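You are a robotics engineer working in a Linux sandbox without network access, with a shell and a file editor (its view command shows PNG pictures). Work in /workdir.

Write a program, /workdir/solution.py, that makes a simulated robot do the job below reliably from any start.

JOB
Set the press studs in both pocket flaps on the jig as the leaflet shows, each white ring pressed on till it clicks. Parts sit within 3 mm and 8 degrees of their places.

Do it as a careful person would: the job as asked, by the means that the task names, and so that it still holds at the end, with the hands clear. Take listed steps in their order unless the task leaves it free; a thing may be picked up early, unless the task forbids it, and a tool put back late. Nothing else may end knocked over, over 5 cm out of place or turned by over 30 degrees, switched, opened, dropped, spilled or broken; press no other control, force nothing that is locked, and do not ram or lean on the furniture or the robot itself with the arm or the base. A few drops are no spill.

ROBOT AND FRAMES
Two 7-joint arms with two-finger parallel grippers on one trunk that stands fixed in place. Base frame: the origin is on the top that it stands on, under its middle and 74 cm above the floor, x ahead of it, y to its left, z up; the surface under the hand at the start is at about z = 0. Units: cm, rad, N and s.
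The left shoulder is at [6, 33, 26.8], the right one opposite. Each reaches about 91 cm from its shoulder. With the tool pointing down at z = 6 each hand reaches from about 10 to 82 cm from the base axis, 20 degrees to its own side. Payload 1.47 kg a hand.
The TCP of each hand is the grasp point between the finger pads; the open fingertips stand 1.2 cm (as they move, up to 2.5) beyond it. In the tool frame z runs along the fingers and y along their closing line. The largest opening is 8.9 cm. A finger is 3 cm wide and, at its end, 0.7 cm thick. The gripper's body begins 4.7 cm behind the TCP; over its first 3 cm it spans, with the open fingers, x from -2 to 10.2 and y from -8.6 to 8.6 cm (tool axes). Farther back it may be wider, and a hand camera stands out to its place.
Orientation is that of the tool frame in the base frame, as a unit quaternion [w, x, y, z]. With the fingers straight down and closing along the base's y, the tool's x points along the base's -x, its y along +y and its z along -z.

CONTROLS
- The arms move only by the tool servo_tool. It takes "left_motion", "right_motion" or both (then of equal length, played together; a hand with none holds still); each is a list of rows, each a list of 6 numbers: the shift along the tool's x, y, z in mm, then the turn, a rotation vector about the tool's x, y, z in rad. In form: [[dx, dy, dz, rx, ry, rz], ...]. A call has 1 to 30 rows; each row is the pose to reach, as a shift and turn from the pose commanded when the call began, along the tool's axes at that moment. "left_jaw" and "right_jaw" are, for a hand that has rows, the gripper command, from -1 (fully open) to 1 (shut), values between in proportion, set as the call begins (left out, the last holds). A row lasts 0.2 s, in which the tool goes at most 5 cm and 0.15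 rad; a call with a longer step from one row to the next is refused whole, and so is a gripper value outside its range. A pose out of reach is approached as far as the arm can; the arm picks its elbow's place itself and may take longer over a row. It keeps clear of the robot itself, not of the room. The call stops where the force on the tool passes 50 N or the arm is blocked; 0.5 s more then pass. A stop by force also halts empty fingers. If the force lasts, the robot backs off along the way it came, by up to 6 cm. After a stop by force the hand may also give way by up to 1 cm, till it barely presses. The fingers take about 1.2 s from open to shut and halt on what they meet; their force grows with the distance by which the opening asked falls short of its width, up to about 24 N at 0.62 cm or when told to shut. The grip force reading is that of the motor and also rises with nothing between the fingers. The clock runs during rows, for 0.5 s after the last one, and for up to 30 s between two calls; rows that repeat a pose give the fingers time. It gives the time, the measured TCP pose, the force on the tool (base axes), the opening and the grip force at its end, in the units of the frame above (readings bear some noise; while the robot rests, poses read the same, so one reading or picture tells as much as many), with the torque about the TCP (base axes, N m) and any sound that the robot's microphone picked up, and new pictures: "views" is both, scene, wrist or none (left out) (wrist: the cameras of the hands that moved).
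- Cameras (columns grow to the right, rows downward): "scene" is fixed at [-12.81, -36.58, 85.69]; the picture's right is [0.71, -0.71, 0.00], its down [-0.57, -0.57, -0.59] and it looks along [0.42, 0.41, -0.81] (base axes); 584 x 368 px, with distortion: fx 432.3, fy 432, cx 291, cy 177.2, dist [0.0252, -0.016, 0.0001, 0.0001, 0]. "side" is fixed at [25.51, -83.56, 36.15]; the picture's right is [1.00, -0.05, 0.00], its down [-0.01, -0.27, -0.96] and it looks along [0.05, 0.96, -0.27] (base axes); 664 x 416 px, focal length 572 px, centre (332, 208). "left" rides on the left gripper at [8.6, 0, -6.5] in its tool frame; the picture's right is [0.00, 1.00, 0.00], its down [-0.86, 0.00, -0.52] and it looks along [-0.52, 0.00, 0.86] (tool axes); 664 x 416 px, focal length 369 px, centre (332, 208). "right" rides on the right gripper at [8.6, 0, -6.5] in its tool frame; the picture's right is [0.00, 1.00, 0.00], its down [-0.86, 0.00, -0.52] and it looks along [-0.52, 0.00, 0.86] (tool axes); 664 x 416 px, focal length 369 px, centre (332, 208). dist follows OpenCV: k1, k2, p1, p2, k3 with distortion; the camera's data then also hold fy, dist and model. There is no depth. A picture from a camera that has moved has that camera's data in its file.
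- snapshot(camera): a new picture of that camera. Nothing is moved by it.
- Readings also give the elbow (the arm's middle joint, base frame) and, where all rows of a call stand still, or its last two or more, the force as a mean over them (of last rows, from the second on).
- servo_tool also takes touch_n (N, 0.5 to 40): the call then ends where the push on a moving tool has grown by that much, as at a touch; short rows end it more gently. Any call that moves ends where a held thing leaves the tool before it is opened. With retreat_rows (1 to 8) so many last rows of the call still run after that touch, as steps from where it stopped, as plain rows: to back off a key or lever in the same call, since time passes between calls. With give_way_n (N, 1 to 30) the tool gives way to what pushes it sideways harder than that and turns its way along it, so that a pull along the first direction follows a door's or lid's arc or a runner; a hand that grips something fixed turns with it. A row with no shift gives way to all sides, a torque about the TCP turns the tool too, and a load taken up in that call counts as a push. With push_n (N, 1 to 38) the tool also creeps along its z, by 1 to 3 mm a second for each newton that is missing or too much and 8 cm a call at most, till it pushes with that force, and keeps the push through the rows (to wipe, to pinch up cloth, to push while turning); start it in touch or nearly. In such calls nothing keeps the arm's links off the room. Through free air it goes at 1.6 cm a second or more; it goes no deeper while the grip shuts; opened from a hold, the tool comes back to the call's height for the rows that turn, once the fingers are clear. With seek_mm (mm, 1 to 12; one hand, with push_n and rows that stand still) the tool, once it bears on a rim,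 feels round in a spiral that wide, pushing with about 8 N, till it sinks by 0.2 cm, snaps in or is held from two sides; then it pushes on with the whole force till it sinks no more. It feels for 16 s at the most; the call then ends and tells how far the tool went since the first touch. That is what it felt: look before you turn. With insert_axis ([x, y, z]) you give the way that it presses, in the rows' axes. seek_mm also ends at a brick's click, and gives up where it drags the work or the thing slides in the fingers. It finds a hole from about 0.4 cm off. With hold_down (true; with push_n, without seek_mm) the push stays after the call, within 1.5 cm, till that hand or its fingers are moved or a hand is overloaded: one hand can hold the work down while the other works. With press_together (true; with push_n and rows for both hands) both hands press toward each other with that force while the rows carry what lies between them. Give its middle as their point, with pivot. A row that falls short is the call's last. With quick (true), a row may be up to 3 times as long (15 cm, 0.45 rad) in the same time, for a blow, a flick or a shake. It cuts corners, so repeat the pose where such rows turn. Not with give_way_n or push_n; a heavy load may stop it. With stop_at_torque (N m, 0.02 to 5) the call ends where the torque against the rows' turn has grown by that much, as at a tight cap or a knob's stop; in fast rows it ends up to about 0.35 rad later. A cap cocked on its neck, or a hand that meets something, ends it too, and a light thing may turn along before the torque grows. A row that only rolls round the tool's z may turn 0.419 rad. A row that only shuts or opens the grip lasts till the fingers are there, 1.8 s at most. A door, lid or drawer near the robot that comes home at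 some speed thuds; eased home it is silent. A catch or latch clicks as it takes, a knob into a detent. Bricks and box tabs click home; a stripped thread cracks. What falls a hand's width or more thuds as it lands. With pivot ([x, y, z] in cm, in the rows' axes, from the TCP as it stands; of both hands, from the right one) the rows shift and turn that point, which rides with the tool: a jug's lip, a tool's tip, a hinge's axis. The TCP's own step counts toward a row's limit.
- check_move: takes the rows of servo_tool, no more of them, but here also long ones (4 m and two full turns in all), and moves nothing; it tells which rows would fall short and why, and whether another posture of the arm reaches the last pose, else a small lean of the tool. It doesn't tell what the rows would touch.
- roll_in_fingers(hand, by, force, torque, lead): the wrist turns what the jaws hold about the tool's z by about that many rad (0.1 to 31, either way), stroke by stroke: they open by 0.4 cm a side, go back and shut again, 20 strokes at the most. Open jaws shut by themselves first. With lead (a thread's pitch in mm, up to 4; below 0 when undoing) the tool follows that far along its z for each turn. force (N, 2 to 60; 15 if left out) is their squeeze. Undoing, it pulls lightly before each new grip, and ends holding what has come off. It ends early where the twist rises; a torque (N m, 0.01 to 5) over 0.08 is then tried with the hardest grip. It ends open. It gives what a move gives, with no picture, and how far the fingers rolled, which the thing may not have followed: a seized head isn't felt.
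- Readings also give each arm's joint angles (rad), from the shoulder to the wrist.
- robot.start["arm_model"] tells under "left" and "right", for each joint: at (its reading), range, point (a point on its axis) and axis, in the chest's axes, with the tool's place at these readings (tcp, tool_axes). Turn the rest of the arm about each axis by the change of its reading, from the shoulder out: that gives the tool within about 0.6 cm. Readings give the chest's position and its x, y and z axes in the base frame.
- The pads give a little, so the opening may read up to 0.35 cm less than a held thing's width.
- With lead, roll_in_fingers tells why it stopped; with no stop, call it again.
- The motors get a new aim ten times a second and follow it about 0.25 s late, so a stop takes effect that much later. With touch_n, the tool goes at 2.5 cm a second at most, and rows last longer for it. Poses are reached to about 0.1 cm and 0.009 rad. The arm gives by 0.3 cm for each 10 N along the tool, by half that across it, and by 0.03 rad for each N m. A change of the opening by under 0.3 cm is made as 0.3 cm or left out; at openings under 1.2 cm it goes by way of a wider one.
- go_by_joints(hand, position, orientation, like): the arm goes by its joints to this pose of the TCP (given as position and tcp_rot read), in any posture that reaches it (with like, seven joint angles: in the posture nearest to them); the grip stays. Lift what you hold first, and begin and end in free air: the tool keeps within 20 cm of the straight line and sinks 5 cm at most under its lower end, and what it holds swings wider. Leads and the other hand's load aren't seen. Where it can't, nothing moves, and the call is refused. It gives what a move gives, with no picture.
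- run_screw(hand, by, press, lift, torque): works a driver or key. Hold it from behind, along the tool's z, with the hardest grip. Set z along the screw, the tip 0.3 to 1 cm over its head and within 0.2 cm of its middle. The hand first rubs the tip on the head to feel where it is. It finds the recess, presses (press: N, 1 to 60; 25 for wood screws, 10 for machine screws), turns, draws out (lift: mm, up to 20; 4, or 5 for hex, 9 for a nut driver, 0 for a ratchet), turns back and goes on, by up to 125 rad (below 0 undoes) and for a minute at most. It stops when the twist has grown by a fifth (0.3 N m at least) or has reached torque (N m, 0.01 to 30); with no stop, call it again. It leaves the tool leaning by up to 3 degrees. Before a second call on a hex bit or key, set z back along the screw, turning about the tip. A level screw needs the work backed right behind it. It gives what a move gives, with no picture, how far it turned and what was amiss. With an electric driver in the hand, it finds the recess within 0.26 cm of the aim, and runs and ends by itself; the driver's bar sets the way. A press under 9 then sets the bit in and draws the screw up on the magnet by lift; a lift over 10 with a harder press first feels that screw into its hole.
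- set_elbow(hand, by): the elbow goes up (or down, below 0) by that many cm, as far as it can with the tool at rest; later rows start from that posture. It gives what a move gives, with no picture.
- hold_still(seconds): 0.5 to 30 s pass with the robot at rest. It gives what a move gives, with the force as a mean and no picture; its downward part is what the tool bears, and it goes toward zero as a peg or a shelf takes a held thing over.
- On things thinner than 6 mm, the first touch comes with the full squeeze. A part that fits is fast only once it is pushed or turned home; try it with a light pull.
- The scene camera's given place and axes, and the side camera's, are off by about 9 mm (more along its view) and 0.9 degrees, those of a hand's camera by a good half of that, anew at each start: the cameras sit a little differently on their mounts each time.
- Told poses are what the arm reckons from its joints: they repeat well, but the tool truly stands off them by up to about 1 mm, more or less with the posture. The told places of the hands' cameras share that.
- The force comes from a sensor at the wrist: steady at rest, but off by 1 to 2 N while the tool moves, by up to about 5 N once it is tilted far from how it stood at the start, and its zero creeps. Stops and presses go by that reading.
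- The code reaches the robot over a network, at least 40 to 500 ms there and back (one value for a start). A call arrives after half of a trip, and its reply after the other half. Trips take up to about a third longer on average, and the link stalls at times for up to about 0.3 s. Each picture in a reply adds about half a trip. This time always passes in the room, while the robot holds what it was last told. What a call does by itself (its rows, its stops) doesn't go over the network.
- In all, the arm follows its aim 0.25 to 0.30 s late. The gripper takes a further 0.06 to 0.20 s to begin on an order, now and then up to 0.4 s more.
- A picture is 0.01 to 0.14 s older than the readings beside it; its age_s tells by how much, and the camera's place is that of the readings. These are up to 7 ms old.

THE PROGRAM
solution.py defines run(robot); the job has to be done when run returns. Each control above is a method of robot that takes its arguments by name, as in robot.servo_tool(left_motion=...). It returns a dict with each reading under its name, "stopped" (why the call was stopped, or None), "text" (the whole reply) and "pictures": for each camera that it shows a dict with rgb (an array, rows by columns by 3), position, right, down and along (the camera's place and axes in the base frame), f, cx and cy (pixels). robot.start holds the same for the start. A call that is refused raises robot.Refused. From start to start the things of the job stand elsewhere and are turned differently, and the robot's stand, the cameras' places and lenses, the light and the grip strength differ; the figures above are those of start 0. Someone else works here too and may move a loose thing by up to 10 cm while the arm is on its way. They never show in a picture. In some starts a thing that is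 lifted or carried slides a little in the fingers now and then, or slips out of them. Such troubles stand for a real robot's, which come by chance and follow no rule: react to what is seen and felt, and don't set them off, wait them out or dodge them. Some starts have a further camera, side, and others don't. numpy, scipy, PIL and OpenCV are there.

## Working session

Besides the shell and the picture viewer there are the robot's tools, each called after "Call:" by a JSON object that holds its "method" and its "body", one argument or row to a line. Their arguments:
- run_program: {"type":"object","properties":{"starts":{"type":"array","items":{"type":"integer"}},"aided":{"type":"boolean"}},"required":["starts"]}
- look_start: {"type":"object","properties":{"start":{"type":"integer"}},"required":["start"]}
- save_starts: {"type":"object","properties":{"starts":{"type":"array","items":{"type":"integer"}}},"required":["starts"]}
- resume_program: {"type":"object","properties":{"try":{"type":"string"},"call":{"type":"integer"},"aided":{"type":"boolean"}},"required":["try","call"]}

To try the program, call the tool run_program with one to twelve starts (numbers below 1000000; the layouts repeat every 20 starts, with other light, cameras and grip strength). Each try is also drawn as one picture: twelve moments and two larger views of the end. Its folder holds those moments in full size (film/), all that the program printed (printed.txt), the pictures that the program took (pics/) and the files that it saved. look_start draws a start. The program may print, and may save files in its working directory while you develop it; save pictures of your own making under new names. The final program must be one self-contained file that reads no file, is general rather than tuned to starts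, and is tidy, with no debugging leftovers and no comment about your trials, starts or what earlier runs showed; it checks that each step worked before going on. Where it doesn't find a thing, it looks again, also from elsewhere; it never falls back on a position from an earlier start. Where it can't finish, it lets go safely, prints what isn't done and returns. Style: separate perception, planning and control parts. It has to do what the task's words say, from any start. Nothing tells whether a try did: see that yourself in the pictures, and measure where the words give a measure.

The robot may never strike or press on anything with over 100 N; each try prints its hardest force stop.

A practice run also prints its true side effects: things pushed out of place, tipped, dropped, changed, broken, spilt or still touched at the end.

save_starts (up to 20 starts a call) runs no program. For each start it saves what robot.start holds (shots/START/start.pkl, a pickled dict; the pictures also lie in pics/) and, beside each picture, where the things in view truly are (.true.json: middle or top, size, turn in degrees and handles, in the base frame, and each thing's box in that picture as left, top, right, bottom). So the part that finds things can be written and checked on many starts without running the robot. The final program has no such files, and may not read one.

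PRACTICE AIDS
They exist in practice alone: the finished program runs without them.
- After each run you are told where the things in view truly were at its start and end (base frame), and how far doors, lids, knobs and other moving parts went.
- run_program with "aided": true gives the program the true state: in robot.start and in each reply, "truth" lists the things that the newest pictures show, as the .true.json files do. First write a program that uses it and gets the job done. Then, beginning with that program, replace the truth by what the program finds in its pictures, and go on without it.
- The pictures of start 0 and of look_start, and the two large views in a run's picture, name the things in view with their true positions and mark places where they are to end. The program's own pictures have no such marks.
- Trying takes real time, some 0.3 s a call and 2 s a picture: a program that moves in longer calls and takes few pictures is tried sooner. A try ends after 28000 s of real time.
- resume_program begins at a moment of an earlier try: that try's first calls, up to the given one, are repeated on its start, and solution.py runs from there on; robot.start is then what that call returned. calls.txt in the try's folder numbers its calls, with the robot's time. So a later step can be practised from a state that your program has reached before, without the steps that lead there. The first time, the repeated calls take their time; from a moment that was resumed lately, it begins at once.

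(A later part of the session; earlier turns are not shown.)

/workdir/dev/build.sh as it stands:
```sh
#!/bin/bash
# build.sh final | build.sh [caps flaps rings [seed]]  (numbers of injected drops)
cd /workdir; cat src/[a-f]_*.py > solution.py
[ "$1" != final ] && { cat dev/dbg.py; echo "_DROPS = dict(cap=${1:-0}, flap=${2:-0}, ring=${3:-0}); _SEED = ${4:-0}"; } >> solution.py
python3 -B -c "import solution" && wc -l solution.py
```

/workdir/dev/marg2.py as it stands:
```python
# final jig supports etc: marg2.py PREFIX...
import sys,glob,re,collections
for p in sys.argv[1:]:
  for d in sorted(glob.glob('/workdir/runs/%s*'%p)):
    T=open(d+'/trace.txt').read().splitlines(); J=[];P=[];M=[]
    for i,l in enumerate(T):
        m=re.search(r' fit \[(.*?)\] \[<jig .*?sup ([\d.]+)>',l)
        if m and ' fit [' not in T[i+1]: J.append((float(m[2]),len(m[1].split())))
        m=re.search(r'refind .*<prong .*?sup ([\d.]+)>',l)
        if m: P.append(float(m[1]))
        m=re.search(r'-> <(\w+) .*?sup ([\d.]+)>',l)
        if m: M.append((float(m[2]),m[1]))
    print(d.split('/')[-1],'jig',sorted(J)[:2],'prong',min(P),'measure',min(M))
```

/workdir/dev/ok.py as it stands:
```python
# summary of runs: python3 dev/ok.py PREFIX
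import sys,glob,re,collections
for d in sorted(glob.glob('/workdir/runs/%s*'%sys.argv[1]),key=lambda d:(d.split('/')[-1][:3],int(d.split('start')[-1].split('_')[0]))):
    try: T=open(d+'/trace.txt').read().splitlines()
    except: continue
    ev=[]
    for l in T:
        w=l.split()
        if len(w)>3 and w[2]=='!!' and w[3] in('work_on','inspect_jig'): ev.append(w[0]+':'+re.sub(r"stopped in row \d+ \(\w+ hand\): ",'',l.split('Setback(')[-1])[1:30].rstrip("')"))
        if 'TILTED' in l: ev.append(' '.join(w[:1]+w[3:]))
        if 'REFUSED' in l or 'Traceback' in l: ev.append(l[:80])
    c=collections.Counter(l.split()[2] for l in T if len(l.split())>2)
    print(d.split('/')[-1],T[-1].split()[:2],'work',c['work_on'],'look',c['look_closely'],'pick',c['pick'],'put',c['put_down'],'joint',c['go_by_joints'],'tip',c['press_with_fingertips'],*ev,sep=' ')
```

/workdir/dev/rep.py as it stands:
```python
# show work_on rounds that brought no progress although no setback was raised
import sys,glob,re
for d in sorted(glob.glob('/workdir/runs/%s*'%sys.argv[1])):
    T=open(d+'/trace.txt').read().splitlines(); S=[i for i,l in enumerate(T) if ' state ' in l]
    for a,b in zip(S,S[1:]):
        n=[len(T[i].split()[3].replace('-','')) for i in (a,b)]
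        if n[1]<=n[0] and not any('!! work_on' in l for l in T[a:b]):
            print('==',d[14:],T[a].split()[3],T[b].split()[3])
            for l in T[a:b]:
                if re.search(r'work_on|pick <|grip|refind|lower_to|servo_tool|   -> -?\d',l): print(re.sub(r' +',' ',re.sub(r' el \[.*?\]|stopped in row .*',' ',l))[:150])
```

Call:
{"method": "run_program", "body": {
  "starts": [133,134,135,136,137,138,139,140,141,142,143,144]
}}

```text
start 133: the program ran to its end; ended at 479 s after 300 calls; force stops 0; side effects: none; picture: runs/040_start133/film.png
truly, at the start (base frame, cm): sewn pocket flap middle [42.2, 24.5, 2.4], turned -87.0 degrees; sewn pocket flap middle [42.2, -13.5, 2.4], turned -93.0 degrees; stud cap middle [18.6, -1.0, 0.7], turned -102.0 degrees; stud cap middle [24.0, 24.2, 1.6], turned -132.0 degrees; stud cap middle [36.2, 22.9, 1.6], turned 121.0 degrees; stud cap middle [45.4, 10.5, 1.6], turned 8.0 degrees; stud ring middle [25.7, -10.0, 1.9], turned -90.0 degrees; stud ring middle [25.7, -16.0, 1.9], turned -90.0 degrees; stud ring middle [31.7, -10.0, 1.9], turned -90.0 degrees; stud ring middle [31.7, -16.0, 1.9], turned -90.0 degrees; stud jig middle [31.2, 5.5, 2.5], turned -90.0 degrees; press stud board middle [36.2, 5.5, 1.2], turned -90.0 degrees; press stud leaflet middle [64.2, 3.9, 13.3], turned -92.0 degrees
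truly, at the end (base frame, cm): sewn pocket flap middle [27.3, 5.6, 3.8], turned -90.0 degrees; sewn pocket flap middle [35.5, 5.4, 3.8], turned -90.0 degrees; stud cap middle [26.1, 8.8, 4.0], turned 59.0 degrees; stud cap middle [26.1, 2.3, 4.0], turned -63.0 degrees; stud cap middle [34.4, 2.3, 4.0], turned 178.0 degrees; stud cap middle [34.4, 8.7, 4.0], turned 69.0 degrees; stud ring middle [34.4, 2.3, 4.3], turned -91.0 degrees; stud ring middle [26.1, 2.3, 4.3], turned -92.0 degrees; stud ring middle [34.4, 8.7, 4.3], turned -91.0 degrees; stud ring middle [26.1, 8.8, 4.3], turned -88.0 degrees; stud jig middle [31.2, 5.5, 2.5], turned -90.0 degrees; press stud board middle [36.2, 5.5, 1.2], turned -90.0 degrees; press stud leaflet middle [64.2, 3.9, 13.3], turned -92.0 degrees
All four press studs are set.

start 134: the program ran to its end; ended at 536 s after 334 calls; force stops 0; side effects: none; picture: runs/040_start134/film.png
truly, at the start (base frame, cm): sewn pocket flap middle [37.2, 14.5, 2.4], turned -87.0 degrees; sewn pocket flap middle [37.2, -23.5, 2.4], turned -93.0 degrees; stud cap middle [24.6, 24.4, 1.6], turned -172.0 degrees; stud cap middle [12.8, -2.8, 0.7], turned 101.0 degrees; stud cap middle [29.4, 11.1, 1.6], turned 109.0 degrees; stud cap middle [40.2, 0.6, 1.6], turned -132.0 degrees; stud ring middle [20.7, -20.0, 1.9], turned -90.0 degrees; stud ring middle [20.7, -26.0, 1.9], turned -90.0 degrees; stud ring middle [26.7, -20.0, 1.9], turned -90.0 degrees; stud ring middle [26.7, -26.0, 1.9], turned -90.0 degrees; stud jig middle [26.2, -4.5, 2.5], turned -90.0 degrees; press stud leaflet middle [59.0, -5.6, 13.3], turned -89.0 degrees; press stud board middle [31.2, -4.5, 1.2], turned -90.0 degrees
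truly, at the end (base frame, cm): sewn pocket flap middle [22.2, -4.4, 3.8], turned -90.0 degrees; sewn pocket flap middle [30.7, -4.5, 3.8], turned -90.0 degrees; stud cap middle [21.0, -7.6, 4.0], turned -121.0 degrees; stud cap middle [21.0, -1.3, 4.0], turned -102.0 degrees; stud cap middle [29.5, -7.7, 4.0], turned 114.0 degrees; stud cap middle [29.5, -1.3, 4.0], turned -73.0 degrees; stud ring middle [21.0, -1.3, 4.3], turned -93.0 degrees; stud ring middle [21.0, -7.6, 4.3], turned -90.0 degrees; stud ring middle [29.5, -1.3, 4.3], turned -93.0 degrees; stud ring middle [29.5, -7.7, 4.3], turned -90.0 degrees; stud jig middle [26.2, -4.5, 2.5], turned -90.0 degrees; press stud board middle [31.2, -4.5, 1.2], turned -90.0 degrees; press stud leaflet middle [59.0, -5.6, 13.3], turned -89.0 degrees
Trying again: stopped in row 6 (right hand): the held thing left the tool; the commanded pose is now the measured one
All four press studs are set.

start 135: the program ran to its end; ended at 588 s after 347 calls; force stops 0; side effects: none; picture: runs/040_start135/film.png
truly, at the start (base frame, cm): sewn pocket flap middle [42.2, 24.5, 2.4], turned -87.0 degrees; sewn pocket flap middle [42.2, -13.5, 2.4], turned -93.0 degrees; stud cap middle [30.4, 33.8, 1.6], turned 77.0 degrees; stud cap middle [25.8, 31.0, 1.6], turned -117.0 degrees; stud cap middle [49.4, 13.2, 1.6], turned -99.0 degrees; stud cap middle [49.6, 20.4, 1.6], turned -149.0 degrees; stud ring middle [25.7, -10.0, 1.9], turned -90.0 degrees; stud ring middle [25.7, -16.0, 1.9], turned -90.0 degrees; stud ring middle [31.7, -10.0, 1.9], turned -90.0 degrees; stud ring middle [31.7, -16.0, 1.9], turned -90.0 degrees; press stud leaflet middle [64.2, 4.1, 13.3], turned -91.0 degrees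; press stud board middle [36.2, 5.5, 1.2], turned -90.0 degrees; stud jig middle [31.2, 5.5, 2.5], turned -90.0 degrees
truly, at the end (base frame, cm): sewn pocket flap middle [27.2, 5.5, 3.8], turned -89.0 degrees; sewn pocket flap middle [35.6, 5.6, 3.8], turned -90.0 degrees; stud cap middle [26.0, 8.7, 4.0], turned -167.0 degrees; stud cap middle [26.1, 2.3, 4.0], turned 133.0 degrees; stud cap middle [34.4, 8.8, 4.0], turned -39.0 degrees; stud cap middle [34.4, 2.3, 4.0], turned -92.0 degrees; stud ring middle [34.4, 2.3, 4.3], turned -89.0 degrees; stud ring middle [26.1, 2.3, 4.3], turned -87.0 degrees; stud ring middle [34.4, 8.8, 4.3], turned -90.0 degrees; stud ring middle [26.0, 8.7, 4.3], turned -88.0 degrees; stud jig middle [31.2, 5.5, 2.5], turned -90.0 degrees; press stud board middle [36.2, 5.5, 1.2], turned -90.0 degrees; press stud leaflet middle [64.2, 4.1, 13.3], turned -91.0 degrees
All four press studs are set.

start 136: the program ran to its end; ended at 762 s after 497 calls; force stops 0; side effects: none; picture: runs/040_start136/film.png
truly, at the start (base frame, cm): sewn pocket flap middle [42.2, 4.5, 2.4], turned -87.0 degrees; sewn pocket flap middle [42.2, -33.5, 2.4], turned -93.0 degrees; stud cap middle [18.1, 6.3, 0.7], turned 149.0 degrees; stud cap middle [19.1, -22.8, 0.7], turned -34.0 degrees; stud cap middle [51.4, 2.2, 1.6], turned -163.0 degrees; stud cap middle [45.2, -11.2, 1.6], turned 83.0 degrees; stud ring middle [25.7, -30.0, 1.9], turned -90.0 degrees; stud ring middle [25.7, -36.0, 1.9], turned -90.0 degrees; stud ring middle [31.7, -30.0, 1.9], turned -90.0 degrees; stud ring middle [31.7, -36.0, 1.9], turned -90.0 degrees; stud jig middle [31.2, -14.5, 2.5], turned -90.0 degrees; press stud board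 middle [36.2, -14.5, 1.2], turned -90.0 degrees; press stud leaflet middle [64.6, -15.6, 13.3], turned -89.0 degrees
truly, at the end (base frame, cm): sewn pocket flap middle [27.1, -14.6, 3.8], turned -90.0 degrees; sewn pocket flap middle [35.6, -14.6, 3.8], turned -90.0 degrees; stud cap middle [25.9, -17.7, 4.0], turned 167.0 degrees; stud cap middle [26.0, -11.3, 4.0], turned 66.0 degrees; stud cap middle [34.4, -11.3, 4.0], turned 148.0 degrees; stud ring middle [34.4, -17.7, 4.3], turned -87.0 degrees; stud ring middle [25.9, -17.7, 4.3], turned -87.0 degrees; stud ring middle [34.4, -11.3, 4.3], turned -87.0 degrees; stud ring middle [26.0, -11.3, 4.3], turned -94.0 degrees; stud jig middle [31.2, -14.5, 2.5], turned -90.0 degrees; press stud board middle [36.2, -14.5, 1.2], turned -90.0 degrees; press stud leaflet middle [64.6, -15.6, 13.3], turned -89.0 degrees
Trying again: stopped in row 5 (left hand): the held thing left the tool; the commanded pose is now the measured one
Trying again: stopped in row 5 (right hand): the held thing left the tool; the commanded pose is now the measured one
Trying again: stopped in row 9 (right hand): the held thing left the tool; the commanded pose is now the measured one
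All four press studs are set.

start 137: the program ran to its end; ended at 526 s after 331 calls; force stops 0; side effects: none; picture: runs/040_start137/film.png
truly, at the start (base frame, cm): sewn pocket flap middle [42.2, 19.5, 2.4], turned -87.0 degrees; sewn pocket flap middle [42.2, -18.5, 2.4], turned -93.0 degrees; stud cap middle [16.6, -6.2, 0.7], turned 104.0 degrees; stud cap middle [19.2, -15.2, 1.0], turned 40.0 degrees; stud cap middle [49.5, 3.8, 1.6], turned 51.0 degrees; stud cap middle [46.4, -2.8, 1.6], turned 147.0 degrees; stud ring middle [25.7, -15.0, 1.9], turned -90.0 degrees; stud ring middle [25.7, -21.0, 1.9], turned -90.0 degrees; stud ring middle [31.7, -15.0, 1.9], turned -90.0 degrees; stud ring middle [31.7, -21.0, 1.9], turned -90.0 degrees; press stud board middle [36.2, 0.5, 1.2], turned -90.0 degrees; stud jig middle [31.2, 0.5, 2.5], turned -90.0 degrees; press stud leaflet middle [64.2, -3.3, 13.3], turned -91.0 degrees
truly, at the end (base frame, cm): sewn pocket flap middle [27.1, 0.6, 3.8], turned -90.0 degrees; sewn pocket flap middle [35.6, 0.5, 3.8], turned -90.0 degrees; stud cap middle [26.0, 3.8, 4.0], turned -165.0 degrees; stud cap middle [34.4, 3.7, 4.0], turned -178.0 degrees; stud cap middle [26.0, -2.6, 4.0], turned 108.0 degrees; stud cap middle [34.4, -2.7, 4.0], turned -148.0 degrees; stud ring middle [34.4, -2.7, 4.3], turned -107.0 degrees; stud ring middle [26.0, -2.6, 4.3], turned -94.0 degrees; stud ring middle [34.4, 3.7, 4.3], turned -93.0 degrees; stud ring middle [26.0, 3.8, 4.3], turned -90.0 degrees; stud jig middle [31.2, 0.5, 2.5], turned -90.0 degrees; press stud board middle [36.2, 0.5, 1.2], turned -90.0 degrees; press stud leaflet middle [64.2, -3.3, 13.3], turned -91.0 degrees
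All four press studs are set.

start 138: the program ran to its end; ended at 674 s after 364 calls; force stops 0; side effects: none; picture: runs/040_start138/film.png
truly, at the start (base frame, cm): sewn pocket flap middle [42.2, 19.5, 2.4], turned -87.0 degrees; sewn pocket flap middle [42.2, -18.5, 2.4], turned -93.0 degrees; stud cap middle [18.8, 13.2, 0.7], turned -16.0 degrees; stud cap middle [19.0, 26.9, 0.7], turned -54.0 degrees; stud cap middle [51.4, 3.7, 1.6], turned 23.0 degrees; stud cap middle [31.4, 13.1, 1.6], turned 66.0 degrees; stud ring middle [25.7, -15.0, 1.9], turned -90.0 degrees; stud ring middle [25.7, -21.0, 1.9], turned -90.0 degrees; stud ring middle [31.7, -15.0, 1.9], turned -90.0 degrees; stud ring middle [31.7, -21.0, 1.9], turned -90.0 degrees; press stud leaflet middle [63.7, 0.5, 13.3], turned -90.0 degrees; press stud board middle [36.2, 0.5, 1.2], turned -90.0 degrees; stud jig middle [31.2, 0.5, 2.5], turned -90.0 degrees
truly, at the end (base frame, cm): sewn pocket flap middle [35.7, 0.6, 3.8], turned -89.0 degrees; sewn pocket flap middle [27.2, 0.6, 3.8], turned -90.0 degrees; stud cap middle [34.4, -2.7, 4.0], turned 90.0 degrees; stud cap middle [26.0, 3.8, 4.0], turned 128.0 degrees; stud cap middle [26.0, -2.6, 4.0], turned 131.0 degrees; stud cap middle [34.4, 3.8, 4.0], turned 114.0 degrees; stud ring middle [34.4, -2.7, 4.3], turned -90.0 degrees; stud ring middle [26.0, -2.6, 4.3], turned -90.0 degrees; stud ring middle [34.4, 3.8, 4.3], turned -92.0 degrees; stud ring middle [26.0, 3.8, 4.3], turned -89.0 degrees; stud jig middle [31.2, 0.5, 2.5], turned -90.0 degrees; press stud board middle [36.2, 0.5, 1.2], turned -90.0 degrees; press stud leaflet middle [63.7, 0.5, 13.3], turned -90.0 degrees
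Trying again: stopped in row 10 (right hand): the held thing left the tool; the commanded pose is now the measured one
Trying again: the cap is not in the fingers
All four press studs are set.

start 139: the program ran to its end; ended at 451 s after 315 calls; force stops 0; side effects: none; picture: runs/040_start139/film.png
truly, at the start (base frame, cm): sewn pocket flap middle [42.2, 19.5, 2.4], turned -87.0 degrees; sewn pocket flap middle [42.2, -18.5, 2.4], turned -93.0 degrees; stud cap middle [17.9, 15.5, 0.7], turned -108.0 degrees; stud cap middle [25.1, 12.4, 1.6], turned 100.0 degrees; stud cap middle [31.7, 22.0, 2.4], turned -90.0 degrees; stud cap middle [36.4, 20.3, 1.6], turned -86.0 degrees; stud ring middle [25.7, -15.0, 1.9], turned -90.0 degrees; stud ring middle [25.7, -21.0, 1.9], turned -90.0 degrees; stud ring middle [31.7, -15.0, 1.9], turned -90.0 degrees; stud ring middle [31.7, -21.0, 1.9], turned -90.0 degrees; stud jig middle [31.2, 0.5, 2.5], turned -90.0 degrees; press stud board middle [36.2, 0.5, 1.2], turned -90.0 degrees; press stud leaflet middle [64.4, -2.0, 13.3], turned -91.0 degrees
truly, at the end (base frame, cm): sewn pocket flap middle [35.6, 0.5, 3.8], turned -90.0 degrees; sewn pocket flap middle [27.3, 0.5, 3.8], turned -90.0 degrees; stud cap middle [26.1, -2.7, 4.0], turned 11.0 degrees; stud cap middle [34.4, 3.8, 4.0], turned 139.0 degrees; stud cap middle [26.1, 3.7, 4.0], turned -51.0 degrees; stud cap middle [34.4, -2.7, 4.0], turned 12.0 degrees; stud ring middle [34.4, -2.7, 4.3], turned -90.0 degrees; stud ring middle [26.1, -2.7, 4.3], turned -93.0 degrees; stud ring middle [34.4, 3.8, 4.3], turned -88.0 degrees; stud ring middle [26.1, 3.7, 4.3], turned -92.0 degrees; stud jig middle [31.2, 0.5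, 2.5], turned -90.0 degrees; press stud board middle [36.2, 0.5, 1.2], turned -90.0 degrees; press stud leaflet middle [64.4, -2.0, 13.3], turned -91.0 degrees
Trying again: stopped in row 7 (right hand): the held thing left the tool; the commanded pose is now the measured one
All four press studs are set.

start 140: the program ran to its end; ended at 560 s after 329 calls; force stops 0; side effects: none; picture: runs/040_start140/film.png
truly, at the start (base frame, cm): sewn pocket flap middle [37.2, 14.5, 2.4], turned -87.0 degrees; sewn pocket flap middle [37.2, -23.5, 2.4], turned -93.0 degrees; stud cap middle [19.3, 22.8, 1.6], turned 38.0 degrees; stud cap middle [11.2, -12.9, 0.7], turned 34.0 degrees; stud cap middle [26.7, 17.0, 2.4], turned -90.0 degrees; stud cap middle [43.7, 13.9, 1.6], turned 101.0 degrees; stud ring middle [20.7, -20.0, 1.9], turned -90.0 degrees; stud ring middle [20.7, -26.0, 1.9], turned -90.0 degrees; stud ring middle [26.7, -20.0, 1.9], turned -90.0 degrees; stud ring middle [26.7, -26.0, 1.9], turned -90.0 degrees; press stud leaflet middle [58.9, -5.2, 13.3], turned -91.0 degrees; press stud board middle [31.2, -4.5, 1.2], turned -90.0 degrees; stud jig middle [26.2, -4.5, 2.5], turned -90.0 degrees
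truly, at the end (base frame, cm): sewn pocket flap middle [30.7, -4.5, 3.8], turned -90.0 degrees; sewn pocket flap middle [22.2, -4.5, 3.8], turned -90.0 degrees; stud cap middle [21.0, -7.8, 4.0], turned 161.0 degrees; stud cap middle [21.0, -1.4, 4.0], turned 73.0 degrees; stud cap middle [29.5, -1.3, 4.0], turned -49.0 degrees; stud cap middle [29.5, -7.7, 4.0], turned 154.0 degrees; stud ring middle [21.0, -1.4, 4.3], turned -93.0 degrees; stud ring middle [21.0, -7.8, 4.3], turned -86.0 degrees; stud ring middle [29.5, -1.3, 4.3], turned -87.0 degrees; stud ring middle [29.5, -7.7, 4.3], turned -90.0 degrees; stud jig middle [26.2, -4.5, 2.5], turned -90.0 degrees; press stud board middle [31.2, -4.5, 1.2], turned -90.0 degrees; press stud leaflet middle [58.9, -5.2, 13.3], turned -91.0 degrees
All four press studs are set.

start 141: the program ran to its end; ended at 860 s after 472 calls; force stops 0; side effects: none; picture: runs/040_start141/film.png
truly, at the start (base frame, cm): sewn pocket flap middle [37.2, 14.5, 2.4], turned -87.0 degrees; sewn pocket flap middle [37.2, -23.5, 2.4], turned -93.0 degrees; stud cap middle [23.3, 14.8, 1.6], turned -80.0 degrees; stud cap middle [11.7, 8.9, 0.7], turned 110.0 degrees; stud cap middle [29.5, 12.4, 1.6], turned -6.0 degrees; stud cap middle [43.0, -5.5, 1.6], turned 173.0 degrees; stud ring middle [20.7, -20.0, 1.9], turned -90.0 degrees; stud ring middle [20.7, -26.0, 1.9], turned -90.0 degrees; stud ring middle [26.7, -20.0, 1.9], turned -90.0 degrees; stud ring middle [26.7, -26.0, 1.9], turned -90.0 degrees; stud jig middle [26.2, -4.5, 2.5], turned -90.0 degrees; press stud board middle [31.2, -4.5, 1.2], turned -90.0 degrees; press stud leaflet middle [58.7, -4.5, 13.3], turned -90.0 degrees
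truly, at the end (base frame, cm): sewn pocket flap middle [22.3, -4.4, 3.8], turned -89.0 degrees; sewn pocket flap middle [30.7, -4.5, 3.8], turned -90.0 degrees; stud cap middle [29.5, -7.7, 4.0], turned -44.0 degrees; stud cap middle [21.1, -7.6, 4.0], turned -171.0 degrees; stud cap middle [21.1, -1.2, 4.0], turned 57.0 degrees; stud cap middle [29.4, -1.2, 4.0], turned -115.0 degrees; stud ring middle [29.5, -7.7, 4.3], turned -87.0 degrees; stud ring middle [21.1, -7.6, 4.3], turned -92.0 degrees; stud ring middle [29.4, -1.2, 4.3], turned -88.0 degrees; stud ring middle [21.1, -1.2, 4.3], turned -91.0 degrees; stud jig middle [26.2, -4.5, 2.5], turned -90.0 degrees; press stud board middle [31.2, -4.5, 1.2], turned -90.0 degrees; press stud leaflet middle [58.7, -4.5, 13.3], turned -90.0 degrees
Trying again: stopped in row 8 (right hand): the held thing left the tool; the commanded pose is now the measured one
Trying again: stopped in row 15 (right hand): the held thing left the tool; the commanded pose is now the measured one
Trying again: stopped in row 12 (right hand): the held thing left the tool; the commanded pose is now the measured one
All four press studs are set.

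start 142: the program ran to its end; ended at 713 s after 392 calls; force stops 0; side effects: none; picture: runs/040_start142/film.png
truly, at the start (base frame, cm): sewn pocket flap middle [42.2, 19.5, 2.4], turned -87.0 degrees; sewn pocket flap middle [42.2, -18.5, 2.4], turned -93.0 degrees; stud cap middle [18.5, -0.7, 0.7], turned -18.0 degrees; stud cap middle [28.6, 27.6, 1.6], turned -31.0 degrees; stud cap middle [49.3, 17.0, 1.6], turned 178.0 degrees; stud cap middle [49.3, 10.3, 1.6], turned 168.0 degrees; stud ring middle [25.7, -15.0, 1.9], turned -90.0 degrees; stud ring middle [25.7, -21.0, 1.9], turned -90.0 degrees; stud ring middle [31.7, -15.0, 1.9], turned -90.0 degrees; stud ring middle [31.7, -21.0, 1.9], turned -90.0 degrees; press stud leaflet middle [63.5, 1.5, 13.3], turned -90.0 degrees; press stud board middle [36.2, 0.5, 1.2], turned -90.0 degrees; stud jig middle [31.2, 0.5, 2.5], turned -90.0 degrees
truly, at the end (base frame, cm): sewn pocket flap middle [27.2, 0.4, 3.8], turned -91.0 degrees; sewn pocket flap middle [35.7, 0.6, 3.8], turned -90.0 degrees; stud cap middle [26.0, -2.7, 4.0], turned 131.0 degrees; stud cap middle [26.0, 3.7, 4.0], turned 9.0 degrees; stud cap middle [34.4, -2.6, 4.0], turned -130.0 degrees; stud cap middle [34.4, 3.8, 4.0], turned -134.0 degrees; stud ring middle [34.4, -2.6, 4.3], turned -108.0 degrees; stud ring middle [26.0, -2.7, 4.3], turned -124.0 degrees; stud ring middle [34.4, 3.8, 4.3], turned -90.0 degrees; stud ring middle [26.0, 3.7, 4.3], turned -67.0 degrees; stud jig middle [31.2, 0.5, 2.5], turned -90.0 degrees; press stud board middle [36.2, 0.5, 1.2], turned -90.0 degrees; press stud leaflet middle [63.5, 1.5, 13.3], turned -90.0 degrees
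Trying again: stopped in row 10 (right hand): the held thing left the tool; the commanded pose is now the measured one
Trying again: stopped in row 6 (right hand): the held thing left the tool; the commanded pose is now the measured one
Trying again: stopped in row 6 (right hand): the held thing left the tool; the commanded pose is now the measured one
All four press studs are set.

start 143: the program ran to its end; ended at 606 s after 332 calls; force stops 0; side effects: none; picture: runs/040_start143/film.png
truly, at the start (base frame, cm): sewn pocket flap middle [37.2, 14.5, 2.4], turned -87.0 degrees; sewn pocket flap middle [37.2, -23.5, 2.4], turned -93.0 degrees; stud cap middle [17.7, 16.0, 1.6], turned -172.0 degrees; stud cap middle [25.0, 17.5, 1.6], turned 23.0 degrees; stud cap middle [43.6, -6.1, 1.6], turned -19.0 degrees; stud cap middle [38.8, 1.9, 1.6], turned 1.0 degrees; stud ring middle [20.7, -20.0, 1.9], turned -90.0 degrees; stud ring middle [20.7, -26.0, 1.9], turned -90.0 degrees; stud ring middle [26.7, -20.0, 1.9], turned -90.0 degrees; stud ring middle [26.7, -26.0, 1.9], turned -90.0 degrees; press stud leaflet middle [59.1, -3.1, 13.3], turned -90.0 degrees; press stud board middle [31.2, -4.5, 1.2], turned -90.0 degrees; stud jig middle [26.2, -4.5, 2.5], turned -90.0 degrees
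truly, at the end (base frame, cm): sewn pocket flap middle [30.6, -4.5, 3.8], turned -90.0 degrees; sewn pocket flap middle [22.2, -4.4, 3.8], turned -89.0 degrees; stud cap middle [21.0, -7.6, 4.0], turned -133.0 degrees; stud cap middle [21.0, -1.2, 4.0], turned -79.0 degrees; stud cap middle [29.5, -7.7, 4.0], turned 44.0 degrees; stud cap middle [29.4, -1.3, 4.0], turned 61.0 degrees; stud ring middle [21.0, -1.2, 4.3], turned -92.0 degrees; stud ring middle [21.0, -7.6, 4.3], turned -88.0 degrees; stud ring middle [29.4, -1.3, 4.3], turned -90.0 degrees; stud ring middle [29.5, -7.7, 4.3], turned -88.0 degrees; stud jig middle [26.2, -4.5, 2.5], turned -90.0 degrees; press stud board middle [31.2, -4.5, 1.2], turned -90.0 degrees; press stud leaflet middle [59.1, -3.1, 13.3], turned -90.0 degrees
Trying again: stopped in row 17 (right hand): the held thing left the tool; the commanded pose is now the measured one
All four press studs are set.

start 144: the program ran to its end; ended at 534 s after 341 calls; force stops 0; side effects: none; picture: runs/040_start144/film.png
truly, at the start (base frame, cm): sewn pocket flap middle [42.2, 14.5, 2.4], turned -87.0 degrees; sewn pocket flap middle [42.2, -23.5, 2.4], turned -93.0 degrees; stud cap middle [25.4, 23.8, 1.6], turned -54.0 degrees; stud cap middle [19.3, 17.8, 1.0], turned 156.0 degrees; stud cap middle [50.7, 14.2, 1.6], turned 30.0 degrees; stud cap middle [32.5, 15.8, 2.0], turned 32.0 degrees; stud ring middle [25.7, -20.0, 1.9], turned -90.0 degrees; stud ring middle [25.7, -26.0, 1.9], turned -90.0 degrees; stud ring middle [31.7, -20.0, 1.9], turned -90.0 degrees; stud ring middle [31.7, -26.0, 1.9], turned -90.0 degrees; stud jig middle [31.2, -4.5, 2.5], turned -90.0 degrees; press stud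 board middle [36.2, -4.5, 1.2], turned -90.0 degrees; press stud leaflet middle [63.7, -3.6, 13.3], turned -91.0 degrees
truly, at the end (base frame, cm): sewn pocket flap middle [35.7, -4.4, 3.8], turned -89.0 degrees; sewn pocket flap middle [27.3, -4.5, 3.8], turned -90.0 degrees; stud cap middle [26.1, -7.7, 4.0], turned -18.0 degrees; stud cap middle [26.1, -1.3, 4.0], turned -67.0 degrees; stud cap middle [34.4, -1.2, 4.0], turned 115.0 degrees; stud cap middle [34.4, -7.6, 4.0], turned 62.0 degrees; stud ring middle [34.4, -7.6, 4.3], turned -88.0 degrees; stud ring middle [26.1, -7.7, 4.3], turned -90.0 degrees; stud ring middle [34.4, -1.2, 4.3], turned -91.0 degrees; stud ring middle [26.1, -1.3, 4.3], turned -90.0 degrees; stud jig middle [31.2, -4.5, 2.5], turned -90.0 degrees; press stud board middle [36.2, -4.5, 1.2], turned -90.0 degrees; press stud leaflet middle [63.7, -3.6, 13.3], turned -91.0 degrees
All four press studs are set.
```

```bash
cd /workdir; python dev/ok.py 040 | cut -c1-100; python dev/rep.py 040 | grep "==" ; python dev/marg2.py 040 | cut -c1-70; for d in runs/040_*; do grep -c "snap" $d/trace.txt; done | tr '\n' ' '; echo; grep -E "work_on|state|put_down|!! pick|!! carry|pick <|use |look_closely|-> <|spot_loose" runs/040_start136/trace.txt | awk '$1>20 && $1<330' | cut -c1-110 | sed 's/  */ /g' | head -70
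```

```text
040_start133 ['299', '475'] work 10 look 10 pick 10 put 0 joint 5 tip 0
040_start134 ['333', '532'] work 11 look 11 pick 11 put 0 joint 6 tip 0 146:the held thing left the 
040_start135 ['346', '584'] work 10 look 11 pick 10 put 0 joint 13 tip 0
040_start136 ['496', '758'] work 13 look 16 pick 16 put 3 joint 12 tip 0 101:the held thing left the
040_start137 ['330', '522'] work 10 look 11 pick 11 put 1 joint 5 tip 0
040_start138 ['363', '670'] work 12 look 12 pick 12 put 0 joint 5 tip 0 66:the held thing left the t
040_start139 ['314', '448'] work 11 look 11 pick 11 put 0 joint 4 tip 0 59:the held thing left the t
040_start140 ['328', '556'] work 10 look 10 pick 10 put 0 joint 7 tip 0
040_start141 ['471', '856'] work 13 look 17 pick 17 put 3 joint 9 tip 0 59:the held thing left the t
040_start142 ['391', '709'] work 14 look 14 pick 14 put 1 joint 5 tip 0 144:the held thing left the 
040_start143 ['331', '602'] work 11 look 11 pick 11 put 0 joint 8 tip 0 87:the held thing left the t
040_start144 ['340', '530'] work 10 look 12 pick 11 put 1 joint 3 tip 0
040_start133 jig [(0.81, 2), (0.82, 2)] prong 1.0 measure (0.92, 'ring
040_start134 jig [(0.89, 2), (0.89, 2)] prong 0.94 measure (0.96, 'fla
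040_start135 jig [(0.85, 2), (0.87, 2)] prong 0.97 measure (0.97, 'fla
040_start136 jig [(0.89, 2), (0.89, 2)] prong 0.91 measure (0.0, 'cap'
040_start137 jig [(0.9, 2), (0.9, 2)] prong 0.97 measure (0.0, 'cap')
040_start138 jig [(0.92, 5), (0.93, 2)] prong 1.0 measure (0.94, 'ring
040_start139 jig [(0.85, 2), (0.86, 2)] prong 1.0 measure (0.86, 'ring
040_start140 jig [(0.79, 2), (0.84, 2)] prong 1.0 measure (0.91, 'flap
040_start141 jig [(0.91, 2), (0.91, 2)] prong 0.96 measure (0.0, 'cap'
040_start142 jig [(0.81, 2), (0.83, 2)] prong 1.0 measure (0.0, 'flap'
040_start143 jig [(0.91, 5), (0.92, 2)] prong 1.0 measure (0.96, 'flap
040_start144 jig [(0.9, 2), (0.91, 2)] prong 1.0 measure (0.0, 'cap')
4 4 4 4 4 4 4 4 4 4 4 4 
 26 37 -> <cap [ 45.22 -11.29 1.19] yaw -0 tilt 0.0 sup 1.00>
 27 37 pick <cap [ 45.22 -11.29 1.19] yaw -0 tilt 0.0 sup 1.00> <grasp [ 45.37 -12.18 3.93] y-80 l-0
 43 63 state c--------- jig [ 31.22 -14.57 0. ] y0 l0 mount [ 0.37 0.57 0.5 -0.44 -0.35 -0.93]
 43 63 work_on the far right cap
 46 67 spot_loose v13 -> [<cap [51.42 2.19 1.15] yaw -0 tilt 0.0 sup 0.00> <cap [ 19.12 -22.92 0.25] 
 46 67 use right
 46 67 look_closely <cap [51.42 2.19 1.15] yaw -0 tilt 0.0 sup 0.00>
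 52 74 -> <cap [51.42 2.13 1.21] yaw -0 tilt 0.0 sup 1.00>
 53 74 pick <cap [51.42 2.13 1.21] yaw -0 tilt 0.0 sup 1.00> <grasp [52.3 1.97 3.95] y-10 l-0 open 
 69 103 state cc-------- jig [ 31.23 -14.57 0. ] y0 l0 mount [ 0.37 0.57 0.5 -0.44 -0.35 -0.93]
 69 103 work_on the near left cap
 72 107 spot_loose v20 -> [<cap [ 19.16 -22.89 0.25] yaw -0 tilt 0.0 sup 0.00> <flap [42.39 4.74 2.4 ]
 72 107 use left
 86 132 look_closely <cap [ 19.16 -22.89 0.25] yaw -0 tilt 0.0 sup 0.00>
 93 141 -> <cap [ 19.23 -22.76 0.29] yaw 180 tilt 7.7 sup 0.94>
 94 141 pick <cap [ 19.23 -22.76 0.29] yaw 180 tilt 7.7 sup 0.94> <grasp [ 18.25 -22.76 3.03] y-180 l
101 154 !! carry_over Setback('stopped in row 5 (left hand): the held thing left the tool; the commanded p
101 154 !! work_on Setback('stopped in row 5 (left hand): the held thing left the tool; the commanded pose 
107 165 state cc-------- jig [ 31.32 -14.45 0. ] y-0 l0 mount [ 0.17 -0.14 -0.51 -0.32 -0.33 0.02]
107 165 work_on the near left cap
111 168 spot_loose v31 -> [<cap [ 19.18 -22.37 0.25] yaw -0 tilt 0.0 sup 0.00> <cap [18.24 6.38 0.25] 
111 168 use left
111 168 look_closely <cap [ 19.18 -22.37 0.25] yaw -0 tilt 0.0 sup 0.00>
141 200 -> <cap [ 19.27 -22.36 0.81] yaw 27 tilt 134.7 sup 0.96>
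142 200 pick <cap [ 19.27 -22.36 0.81] yaw 27 tilt 134.7 sup 0.96> <SNATCH [ 18.38 -22.28 3.17] y-180
148 214 put_down 
158 238 -> <cap [ 17.32 -14.92 0.25] yaw -0 tilt 0.0 sup 0.00>
158 238 use right
166 250 look_closely <cap [ 17.32 -14.92 0.25] yaw -0 tilt 0.0 sup 0.00>
181 268 -> <cap [ 19.25 -16.2 0.74] yaw 64 tilt 131.7 sup 0.93>
182 268 pick <cap [ 19.25 -16.2 0.74] yaw 64 tilt 131.7 sup 0.93> <SNATCH [ 18.35 -16.05 3.12] y-180
188 281 put_down 
197 301 -> <cap [29.15 10.43 1.15] yaw -0 tilt 0.0 sup 0.00>
197 301 use right
197 301 look_closely <cap [29.15 10.43 1.15] yaw -0 tilt 0.0 sup 0.00>
210 322 -> <cap [29.13 10.39 1.93] yaw 151 tilt 89.6 sup 0.91>
211 322 pick <cap [29.13 10.39 1.93] yaw 151 tilt 89.6 sup 0.91> <grasp [28.53 10.73 4.11] y-29 l-15 op
216 336 put_down 
225 358 -> <cap [29.15 10.43 1.15] yaw -0 tilt 0.0 sup 0.00>
225 358 use right
225 358 look_closely <cap [29.15 10.43 1.15] yaw -0 tilt 0.0 sup 0.00>
231 365 -> <cap [29.14 10.25 1.14] yaw -0 tilt 0.0 sup 1.00>
232 365 pick <cap [29.14 10.25 1.14] yaw -0 tilt 0.0 sup 1.00> <grasp [29.83 9.67 3.88] y-40 l-0 open 
238 376 !! carry_over Setback('stopped in row 5 (right hand): the held thing left the tool; the commanded 
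238 376 !! work_on Setback('stopped in row 5 (right hand): the held thing left the tool; the commanded pose
244 384 state cc-------- jig [ 31.23 -14.56 0. ] y0 l0 mount [ 0.37 0.57 0.5 -0.44 -0.35 -0.93]
244 384 work_on the near left cap
247 387 spot_loose v54 -> [<flap [42.14 4.59 2.4 ] yaw -0 tilt 0.0 sup 0.81> <flap [ 42.48 -33.08 2.4 
250 390 spot_loose v55 -> [<cap [29.18 8.39 1.15] yaw -0 tilt 0.0 sup 0.00> <cap [18.02 6.27 0.25] yaw
250 390 use right
250 390 look_closely <cap [29.18 8.39 1.15] yaw -0 tilt 0.0 sup 0.00>
256 398 -> <cap [29.23 8.32 1.22] yaw -0 tilt 0.0 sup 1.00>
257 398 pick <cap [29.23 8.32 1.22] yaw -0 tilt 0.0 sup 1.00> <grasp [29.07 7.44 3.97] y-100 l-0 open
274 430 state ccc------- jig [ 31.21 -14.57 0. ] y0 l0 mount [ 0.37 0.57 0.5 -0.44 -0.35 -0.93]
274 430 work_on the near right cap
277 433 spot_loose v62 -> [<flap [42.29 4.64 2.4 ] yaw -0 tilt 0.0 sup 0.82> <flap [ 42.63 -33.36 2.4 
280 436 spot_loose v63 -> [<cap [18.05 6.26 0.25] yaw -0 tilt 0.0 sup 0.00> <flap [42.32 4.72 2.4 ] ya
280 436 use right
280 436 look_closely <cap [18.05 6.26 0.25] yaw -0 tilt 0.0 sup 0.00>
287 446 -> <cap [18.12 6.24 0.21] yaw -0 tilt 0.0 sup 1.00>
288 446 pick <cap [18.12 6.24 0.21] yaw -0 tilt 0.0 sup 1.00> <grasp [17.54 5.55 2.96] y-130 l-0 open
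295 464 !! carry_over Setback('stopped in row 9 (right hand): the held thing left the tool; the commanded 
295 464 !! work_on Setback('stopped in row 9 (right hand): the held thing left the tool; the commanded pose
301 472 state ccc------- jig [ 31.22 -14.57 0. ] y0 l0 mount [ 0.37 0.57 0.5 -0.44 -0.35 -0.93]
301 472 work_on the near right cap
304 475 spot_loose v69 -> [<flap [42.25 4.83 2.4 ] yaw -0 tilt 0.0 sup 0.82> <flap [ 42.58 -33.5 2.4 
307 478 spot_loose v70 -> [<cap [20.48 3.43 1.15] yaw -0 tilt 0.0 sup 0.00> <flap [42.2 4.87 2.4 ] ya
307 478 use right
307 478 look_closely <cap [20.48 3.43 1.15] yaw -0 tilt 0.0 sup 0.00>
313 486 -> <cap [20.53 3.34 1.12] yaw -0 tilt 0.0 sup 1.00>
```

```bash
cd /workdir; dev/build.sh 2 1 2 107
```

```text
1662 solution.py
```

Call:
{"method": "run_program", "body": {
  "starts": [145,146,147,148,149,150],
  "aided": true
}}

```text
start 145: the program ran to its end; ended at 765 s after 445 calls; force stops 0; side effects: none; picture: runs/041_start145/film.png
truly, at the start (base frame, cm): sewn pocket flap middle [42.2, 9.5, 2.4], turned -87.0 degrees; sewn pocket flap middle [42.2, -28.5, 2.4], turned -93.0 degrees; stud cap middle [16.5, 13.7, 0.7], turned 118.0 degrees; stud cap middle [21.3, -25.9, 1.6], turned 101.0 degrees; stud cap middle [49.1, 1.1, 1.6], turned 167.0 degrees; stud cap middle [46.3, -15.8, 1.6], turned 68.0 degrees; stud ring middle [25.7, -25.0, 1.9], turned -90.0 degrees; stud ring middle [25.7, -31.0, 1.9], turned -90.0 degrees; stud ring middle [31.7, -25.0, 1.9], turned -90.0 degrees; stud ring middle [31.7, -31.0, 1.9], turned -90.0 degrees; stud jig middle [31.2, -9.5, 2.5], turned -90.0 degrees; press stud board middle [36.2, -9.5, 1.2], turned -90.0 degrees; press stud leaflet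 middle [63.8, -8.7, 13.3], turned -89.0 degrees
truly, at the end (base frame, cm): sewn pocket flap middle [35.7, -9.4, 3.8], turned -90.0 degrees; sewn pocket flap middle [27.1, -9.4, 3.8], turned -89.0 degrees; stud cap middle [25.9, -6.3, 4.0], turned 19.0 degrees; stud cap middle [34.4, -12.7, 4.0], turned 37.0 degrees; stud cap middle [34.4, -6.3, 4.0], turned -134.0 degrees; stud cap middle [25.9, -12.7, 4.0], turned 137.0 degrees; stud ring middle [34.4, -12.7, 4.3], turned -88.0 degrees; stud ring middle [25.9, -12.7, 4.3], turned -92.0 degrees; stud ring middle [34.4, -6.3, 4.3], turned -90.0 degrees; stud ring middle [25.9, -6.3, 4.3], turned -88.0 degrees; stud jig middle [31.2, -9.5, 2.5], turned -90.0 degrees; press stud board middle [36.2, -9.5, 1.2], turned -90.0 degrees; press stud leaflet middle [63.8, -8.7, 13.3], turned -89.0 degrees
Trying again: DROP cap
Trying again: DROP cap
Trying again: DROP flap
Trying again: DROP ring
All four press studs are set.

start 146: the program ran to its end; ended at 929 s after 603 calls; force stops 0; side effects: none; picture: runs/041_start146/film.png
truly, at the start (base frame, cm): sewn pocket flap middle [37.2, 19.5, 2.4], turned -87.0 degrees; sewn pocket flap middle [37.2, -18.5, 2.4], turned -93.0 degrees; stud cap middle [17.1, 21.7, 1.6], turned 28.0 degrees; stud cap middle [13.4, 5.0, 0.7], turned 40.0 degrees; stud cap middle [28.6, 20.8, 1.6], turned 140.0 degrees; stud cap middle [44.8, 6.1, 1.6], turned 151.0 degrees; stud ring middle [20.7, -15.0, 1.9], turned -90.0 degrees; stud ring middle [20.7, -21.0, 1.9], turned -90.0 degrees; stud ring middle [26.7, -15.0, 1.9], turned -90.0 degrees; stud ring middle [26.7, -21.0, 1.9], turned -90.0 degrees; press stud leaflet middle [58.6, -0.2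, 13.3], turned -90.0 degrees; press stud board middle [31.2, 0.5, 1.2], turned -90.0 degrees; stud jig middle [26.2, 0.5, 2.5], turned -90.0 degrees
truly, at the end (base frame, cm): sewn pocket flap middle [22.2, 0.6, 3.8], turned -90.0 degrees; sewn pocket flap middle [30.7, 0.5, 3.8], turned -90.0 degrees; stud cap middle [21.0, -2.6, 4.0], turned -111.0 degrees; stud cap middle [21.0, 3.8, 4.0], turned 179.0 degrees; stud cap middle [29.4, -2.7, 4.0], turned 53.0 degrees; stud cap middle [29.5, 3.7, 4.0], turned -148.0 degrees; stud ring middle [29.4, -2.7, 4.3], turned -86.0 degrees; stud ring middle [21.0, -2.6, 4.3], turned -88.0 degrees; stud ring middle [29.5, 3.7, 4.3], turned 136.0 degrees; stud ring middle [21.0, 3.8, 4.3], turned -93.0 degrees; stud jig middle [26.2, 0.5, 2.5], turned -90.0 degrees; press stud board middle [31.2, 0.5, 1.2], turned -90.0 degrees; press stud leaflet middle [58.6, -0.2, 13.3], turned -90.0 degrees
Trying again: DROP cap
Trying again: DROP cap
Trying again: stopped in row 9 (right hand): the held thing left the tool; the commanded pose is now the measured one
Trying again: DROP flap
Trying again: stopped in row 7 (right hand): the held thing left the tool; the commanded pose is now the measured one
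Trying again: DROP ring
Trying again: DROP ring
All four press studs are set.

start 147: the program ran to its end; ended at 595 s after 390 calls; force stops 0; side effects: none; picture: runs/041_start147/film.png
truly, at the start (base frame, cm): sewn pocket flap middle [42.2, 19.5, 2.4], turned -87.0 degrees; sewn pocket flap middle [42.2, -18.5, 2.4], turned -93.0 degrees; stud cap middle [16.1, 10.9, 0.7], turned 63.0 degrees; stud cap middle [31.1, 24.2, 1.6], turned -145.0 degrees; stud cap middle [43.3, 9.8, 1.6], turned -74.0 degrees; stud cap middle [32.1, 20.2, 1.9], turned -92.0 degrees; stud ring middle [25.7, -15.0, 1.9], turned -90.0 degrees; stud ring middle [25.7, -21.0, 1.9], turned -90.0 degrees; stud ring middle [31.7, -15.0, 1.9], turned -90.0 degrees; stud ring middle [31.7, -21.0, 1.9], turned -90.0 degrees; press stud board middle [36.2, 0.5, 1.2], turned -90.0 degrees; stud jig middle [31.2, 0.5, 2.5], turned -90.0 degrees; press stud leaflet middle [63.7, 0.5, 13.3], turned -90.0 degrees
truly, at the end (base frame, cm): sewn pocket flap middle [27.2, 0.5, 3.8], turned -90.0 degrees; sewn pocket flap middle [35.7, 0.5, 3.8], turned -90.0 degrees; stud cap middle [26.0, -2.7, 4.0], turned 92.0 degrees; stud cap middle [26.1, 3.7, 4.0], turned 75.0 degrees; stud cap middle [34.5, 3.7, 4.0], turned -16.0 degrees; stud cap middle [34.5, -2.7, 4.0], turned -78.0 degrees; stud ring middle [34.5, -2.7, 4.3], turned -90.0 degrees; stud ring middle [26.0, -2.7, 4.3], turned -94.0 degrees; stud ring middle [34.5, 3.7, 4.3], turned -64.0 degrees; stud ring middle [26.1, 3.7, 4.3], turned -93.0 degrees; stud jig middle [31.2, 0.5, 2.5], turned -90.0 degrees; press stud board middle [36.2, 0.5, 1.2], turned -90.0 degrees; press stud leaflet middle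 [63.7, 0.5, 13.3], turned -90.0 degrees
Trying again: DROP ring
Trying again: DROP ring
Trying again: a ring had to be pulled free
All four press studs are set.

start 148: the program ran to its end; ended at 943 s after 539 calls; force stops 0; side effects: none; picture: runs/041_start148/film.png
truly, at the start (base frame, cm): sewn pocket flap middle [37.2, 9.5, 2.4], turned -87.0 degrees; sewn pocket flap middle [37.2, -28.5, 2.4], turned -93.0 degrees; stud cap middle [24.2, 10.3, 1.6], turned -81.0 degrees; stud cap middle [13.3, 14.8, 0.5], turned 174.0 degrees; stud cap middle [40.0, -0.7, 1.6], turned 66.0 degrees; stud cap middle [28.2, -20.8, 1.6], turned -39.0 degrees; stud ring middle [20.7, -25.0, 1.9], turned -90.0 degrees; stud ring middle [20.7, -31.0, 1.9], turned -90.0 degrees; stud ring middle [26.7, -25.0, 1.9], turned -90.0 degrees; stud ring middle [26.7, -31.0, 1.9], turned -90.0 degrees; press stud leaflet middle [59.0, -9.8, 13.3], turned -91.0 degrees; press stud board middle [31.2, -9.5, 1.2], turned -90.0 degrees; stud jig middle [26.2, -9.5, 2.5], turned -90.0 degrees
truly, at the end (base frame, cm): sewn pocket flap middle [22.1, -9.5, 4.1], turned -91.0 degrees; sewn pocket flap middle [24.1, -10.9, 4.1], turned -89.0 degrees; stud cap middle [21.0, -6.3, 4.0], turned -165.0 degrees; stud cap middle [20.9, -12.7, 4.0], turned -151.0 degrees; stud cap middle [29.3, -12.7, 4.0], turned 111.0 degrees; stud cap middle [29.4, -6.3, 4.0], turned 35.0 degrees; stud ring middle [20.7, -25.0, 1.9], turned -90.0 degrees; stud ring middle [20.7, -31.0, 1.9], turned -90.0 degrees; stud ring middle [26.7, -25.0, 1.9], turned -90.0 degrees; stud ring middle [26.7, -31.0, 1.9], turned -90.0 degrees; stud jig middle [26.2, -9.5, 2.5], turned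 -90.0 degrees; press stud board middle [31.2, -9.5, 1.2], turned -90.0 degrees; press stud leaflet middle [59.0, -9.8, 13.3], turned -91.0 degrees
Trying again: DROP cap
Trying again: DROP cap
Trying again: DROP flap
Trying again: the flap is not in the fingers
Trying again: stopped in row 5 (right hand): the held thing left the tool; the commanded pose is now the measured one
Trying again: stopped in row 7 (right hand): the held thing left the tool; the commanded pose is now the measured one
Trying again: the fingers met something beside the flap
Not done: the near flap, the far flap, the far left ring, the far right ring, the near left ring, the near right ring

start 149: the program ran to its end; ended at 700 s after 453 calls; force stops 0; side effects: none; picture: runs/041_start149/film.png
truly, at the start (base frame, cm): sewn pocket flap middle [42.2, 9.5, 2.4], turned -87.0 degrees; sewn pocket flap middle [42.2, -28.5, 2.4], turned -93.0 degrees; stud cap middle [19.2, 16.7, 1.0], turned 154.0 degrees; stud cap middle [16.5, -15.0, 0.7], turned 130.0 degrees; stud cap middle [44.5, -2.3, 1.6], turned 98.0 degrees; stud cap middle [46.0, -17.8, 1.6], turned 83.0 degrees; stud ring middle [25.7, -25.0, 1.9], turned -90.0 degrees; stud ring middle [25.7, -31.0, 1.9], turned -90.0 degrees; stud ring middle [31.7, -25.0, 1.9], turned -90.0 degrees; stud ring middle [31.7, -31.0, 1.9], turned -90.0 degrees; press stud leaflet middle [63.6, -8.2, 13.3], turned -90.0 degrees; press stud board middle [36.2, -9.5, 1.2], turned -90.0 degrees; stud jig middle [31.2, -9.5, 2.5], turned -90.0 degrees
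truly, at the end (base frame, cm): sewn pocket flap middle [27.1, -9.5, 3.8], turned -90.0 degrees; sewn pocket flap middle [35.7, -9.5, 3.8], turned -90.0 degrees; stud cap middle [25.9, -6.3, 4.0], turned 12.0 degrees; stud cap middle [34.5, -12.7, 4.0], turned 162.0 degrees; stud cap middle [34.5, -6.3, 4.0], turned 159.0 degrees; stud cap middle [26.0, -12.7, 4.0], turned 166.0 degrees; stud ring middle [34.5, -12.7, 4.4], turned -93.0 degrees; stud ring middle [25.9, -6.3, 4.3], turned -93.0 degrees; stud ring middle [34.5, -6.3, 4.3], turned -90.0 degrees; stud ring middle [26.0, -12.7, 4.3], turned 74.0 degrees; stud jig middle [31.2, -9.5, 2.5], turned -90.0 degrees; press stud board middle [36.2, -9.5, 1.2], turned -90.0 degrees; press stud leaflet middle [63.6, -8.2, 13.3], turned -90.0 degrees
Trying again: DROP cap
Trying again: DROP ring
Trying again: DROP ring
All four press studs are set.

start 150: the program ran to its end; ended at 750 s after 482 calls; force stops 0; side effects: none; picture: runs/041_start150/film.png
truly, at the start (base frame, cm): sewn pocket flap middle [37.2, 19.5, 2.4], turned -87.0 degrees; sewn pocket flap middle [37.2, -18.5, 2.4], turned -93.0 degrees; stud cap middle [24.1, 22.0, 1.6], turned -56.0 degrees; stud cap middle [16.2, 12.2, 1.6], turned 33.0 degrees; stud cap middle [45.5, 22.3, 1.6], turned 157.0 degrees; stud cap middle [29.8, 13.6, 1.6], turned 16.0 degrees; stud ring middle [20.7, -15.0, 1.9], turned -90.0 degrees; stud ring middle [20.7, -21.0, 1.9], turned -90.0 degrees; stud ring middle [26.7, -15.0, 1.9], turned -90.0 degrees; stud ring middle [26.7, -21.0, 1.9], turned -90.0 degrees; press stud leaflet middle [59.5, -2.2, 13.3], turned -91.0 degrees; press stud board middle [31.2, 0.5, 1.2],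 turned -90.0 degrees; stud jig middle [26.2, 0.5, 2.5], turned -90.0 degrees
truly, at the end (base frame, cm): sewn pocket flap middle [22.2, 0.6, 3.8], turned -89.0 degrees; sewn pocket flap middle [30.7, 0.5, 3.8], turned -90.0 degrees; stud cap middle [29.5, -2.7, 4.0], turned 32.0 degrees; stud cap middle [21.0, -2.6, 4.0], turned -36.0 degrees; stud cap middle [21.0, 3.8, 4.0], turned -153.0 degrees; stud cap middle [29.5, 3.7, 4.0], turned 57.0 degrees; stud ring middle [29.5, -2.7, 4.3], turned -93.0 degrees; stud ring middle [21.0, -2.6, 4.3], turned -90.0 degrees; stud ring middle [29.5, 3.7, 4.3], turned -87.0 degrees; stud ring middle [21.0, 3.8, 4.3], turned -95.0 degrees; stud jig middle [26.2, 0.5, 2.5], turned -90.0 degrees; press stud board middle [31.2, 0.5, 1.2], turned -90.0 degrees; press stud leaflet middle [59.5, -2.2, 13.3], turned -91.0 degrees
Trying again: DROP cap
Trying again: the cap is not seen in the fingers as it was taken
Trying again: DROP cap
Trying again: DROP flap
Trying again: DROP ring
All four press studs are set.
```

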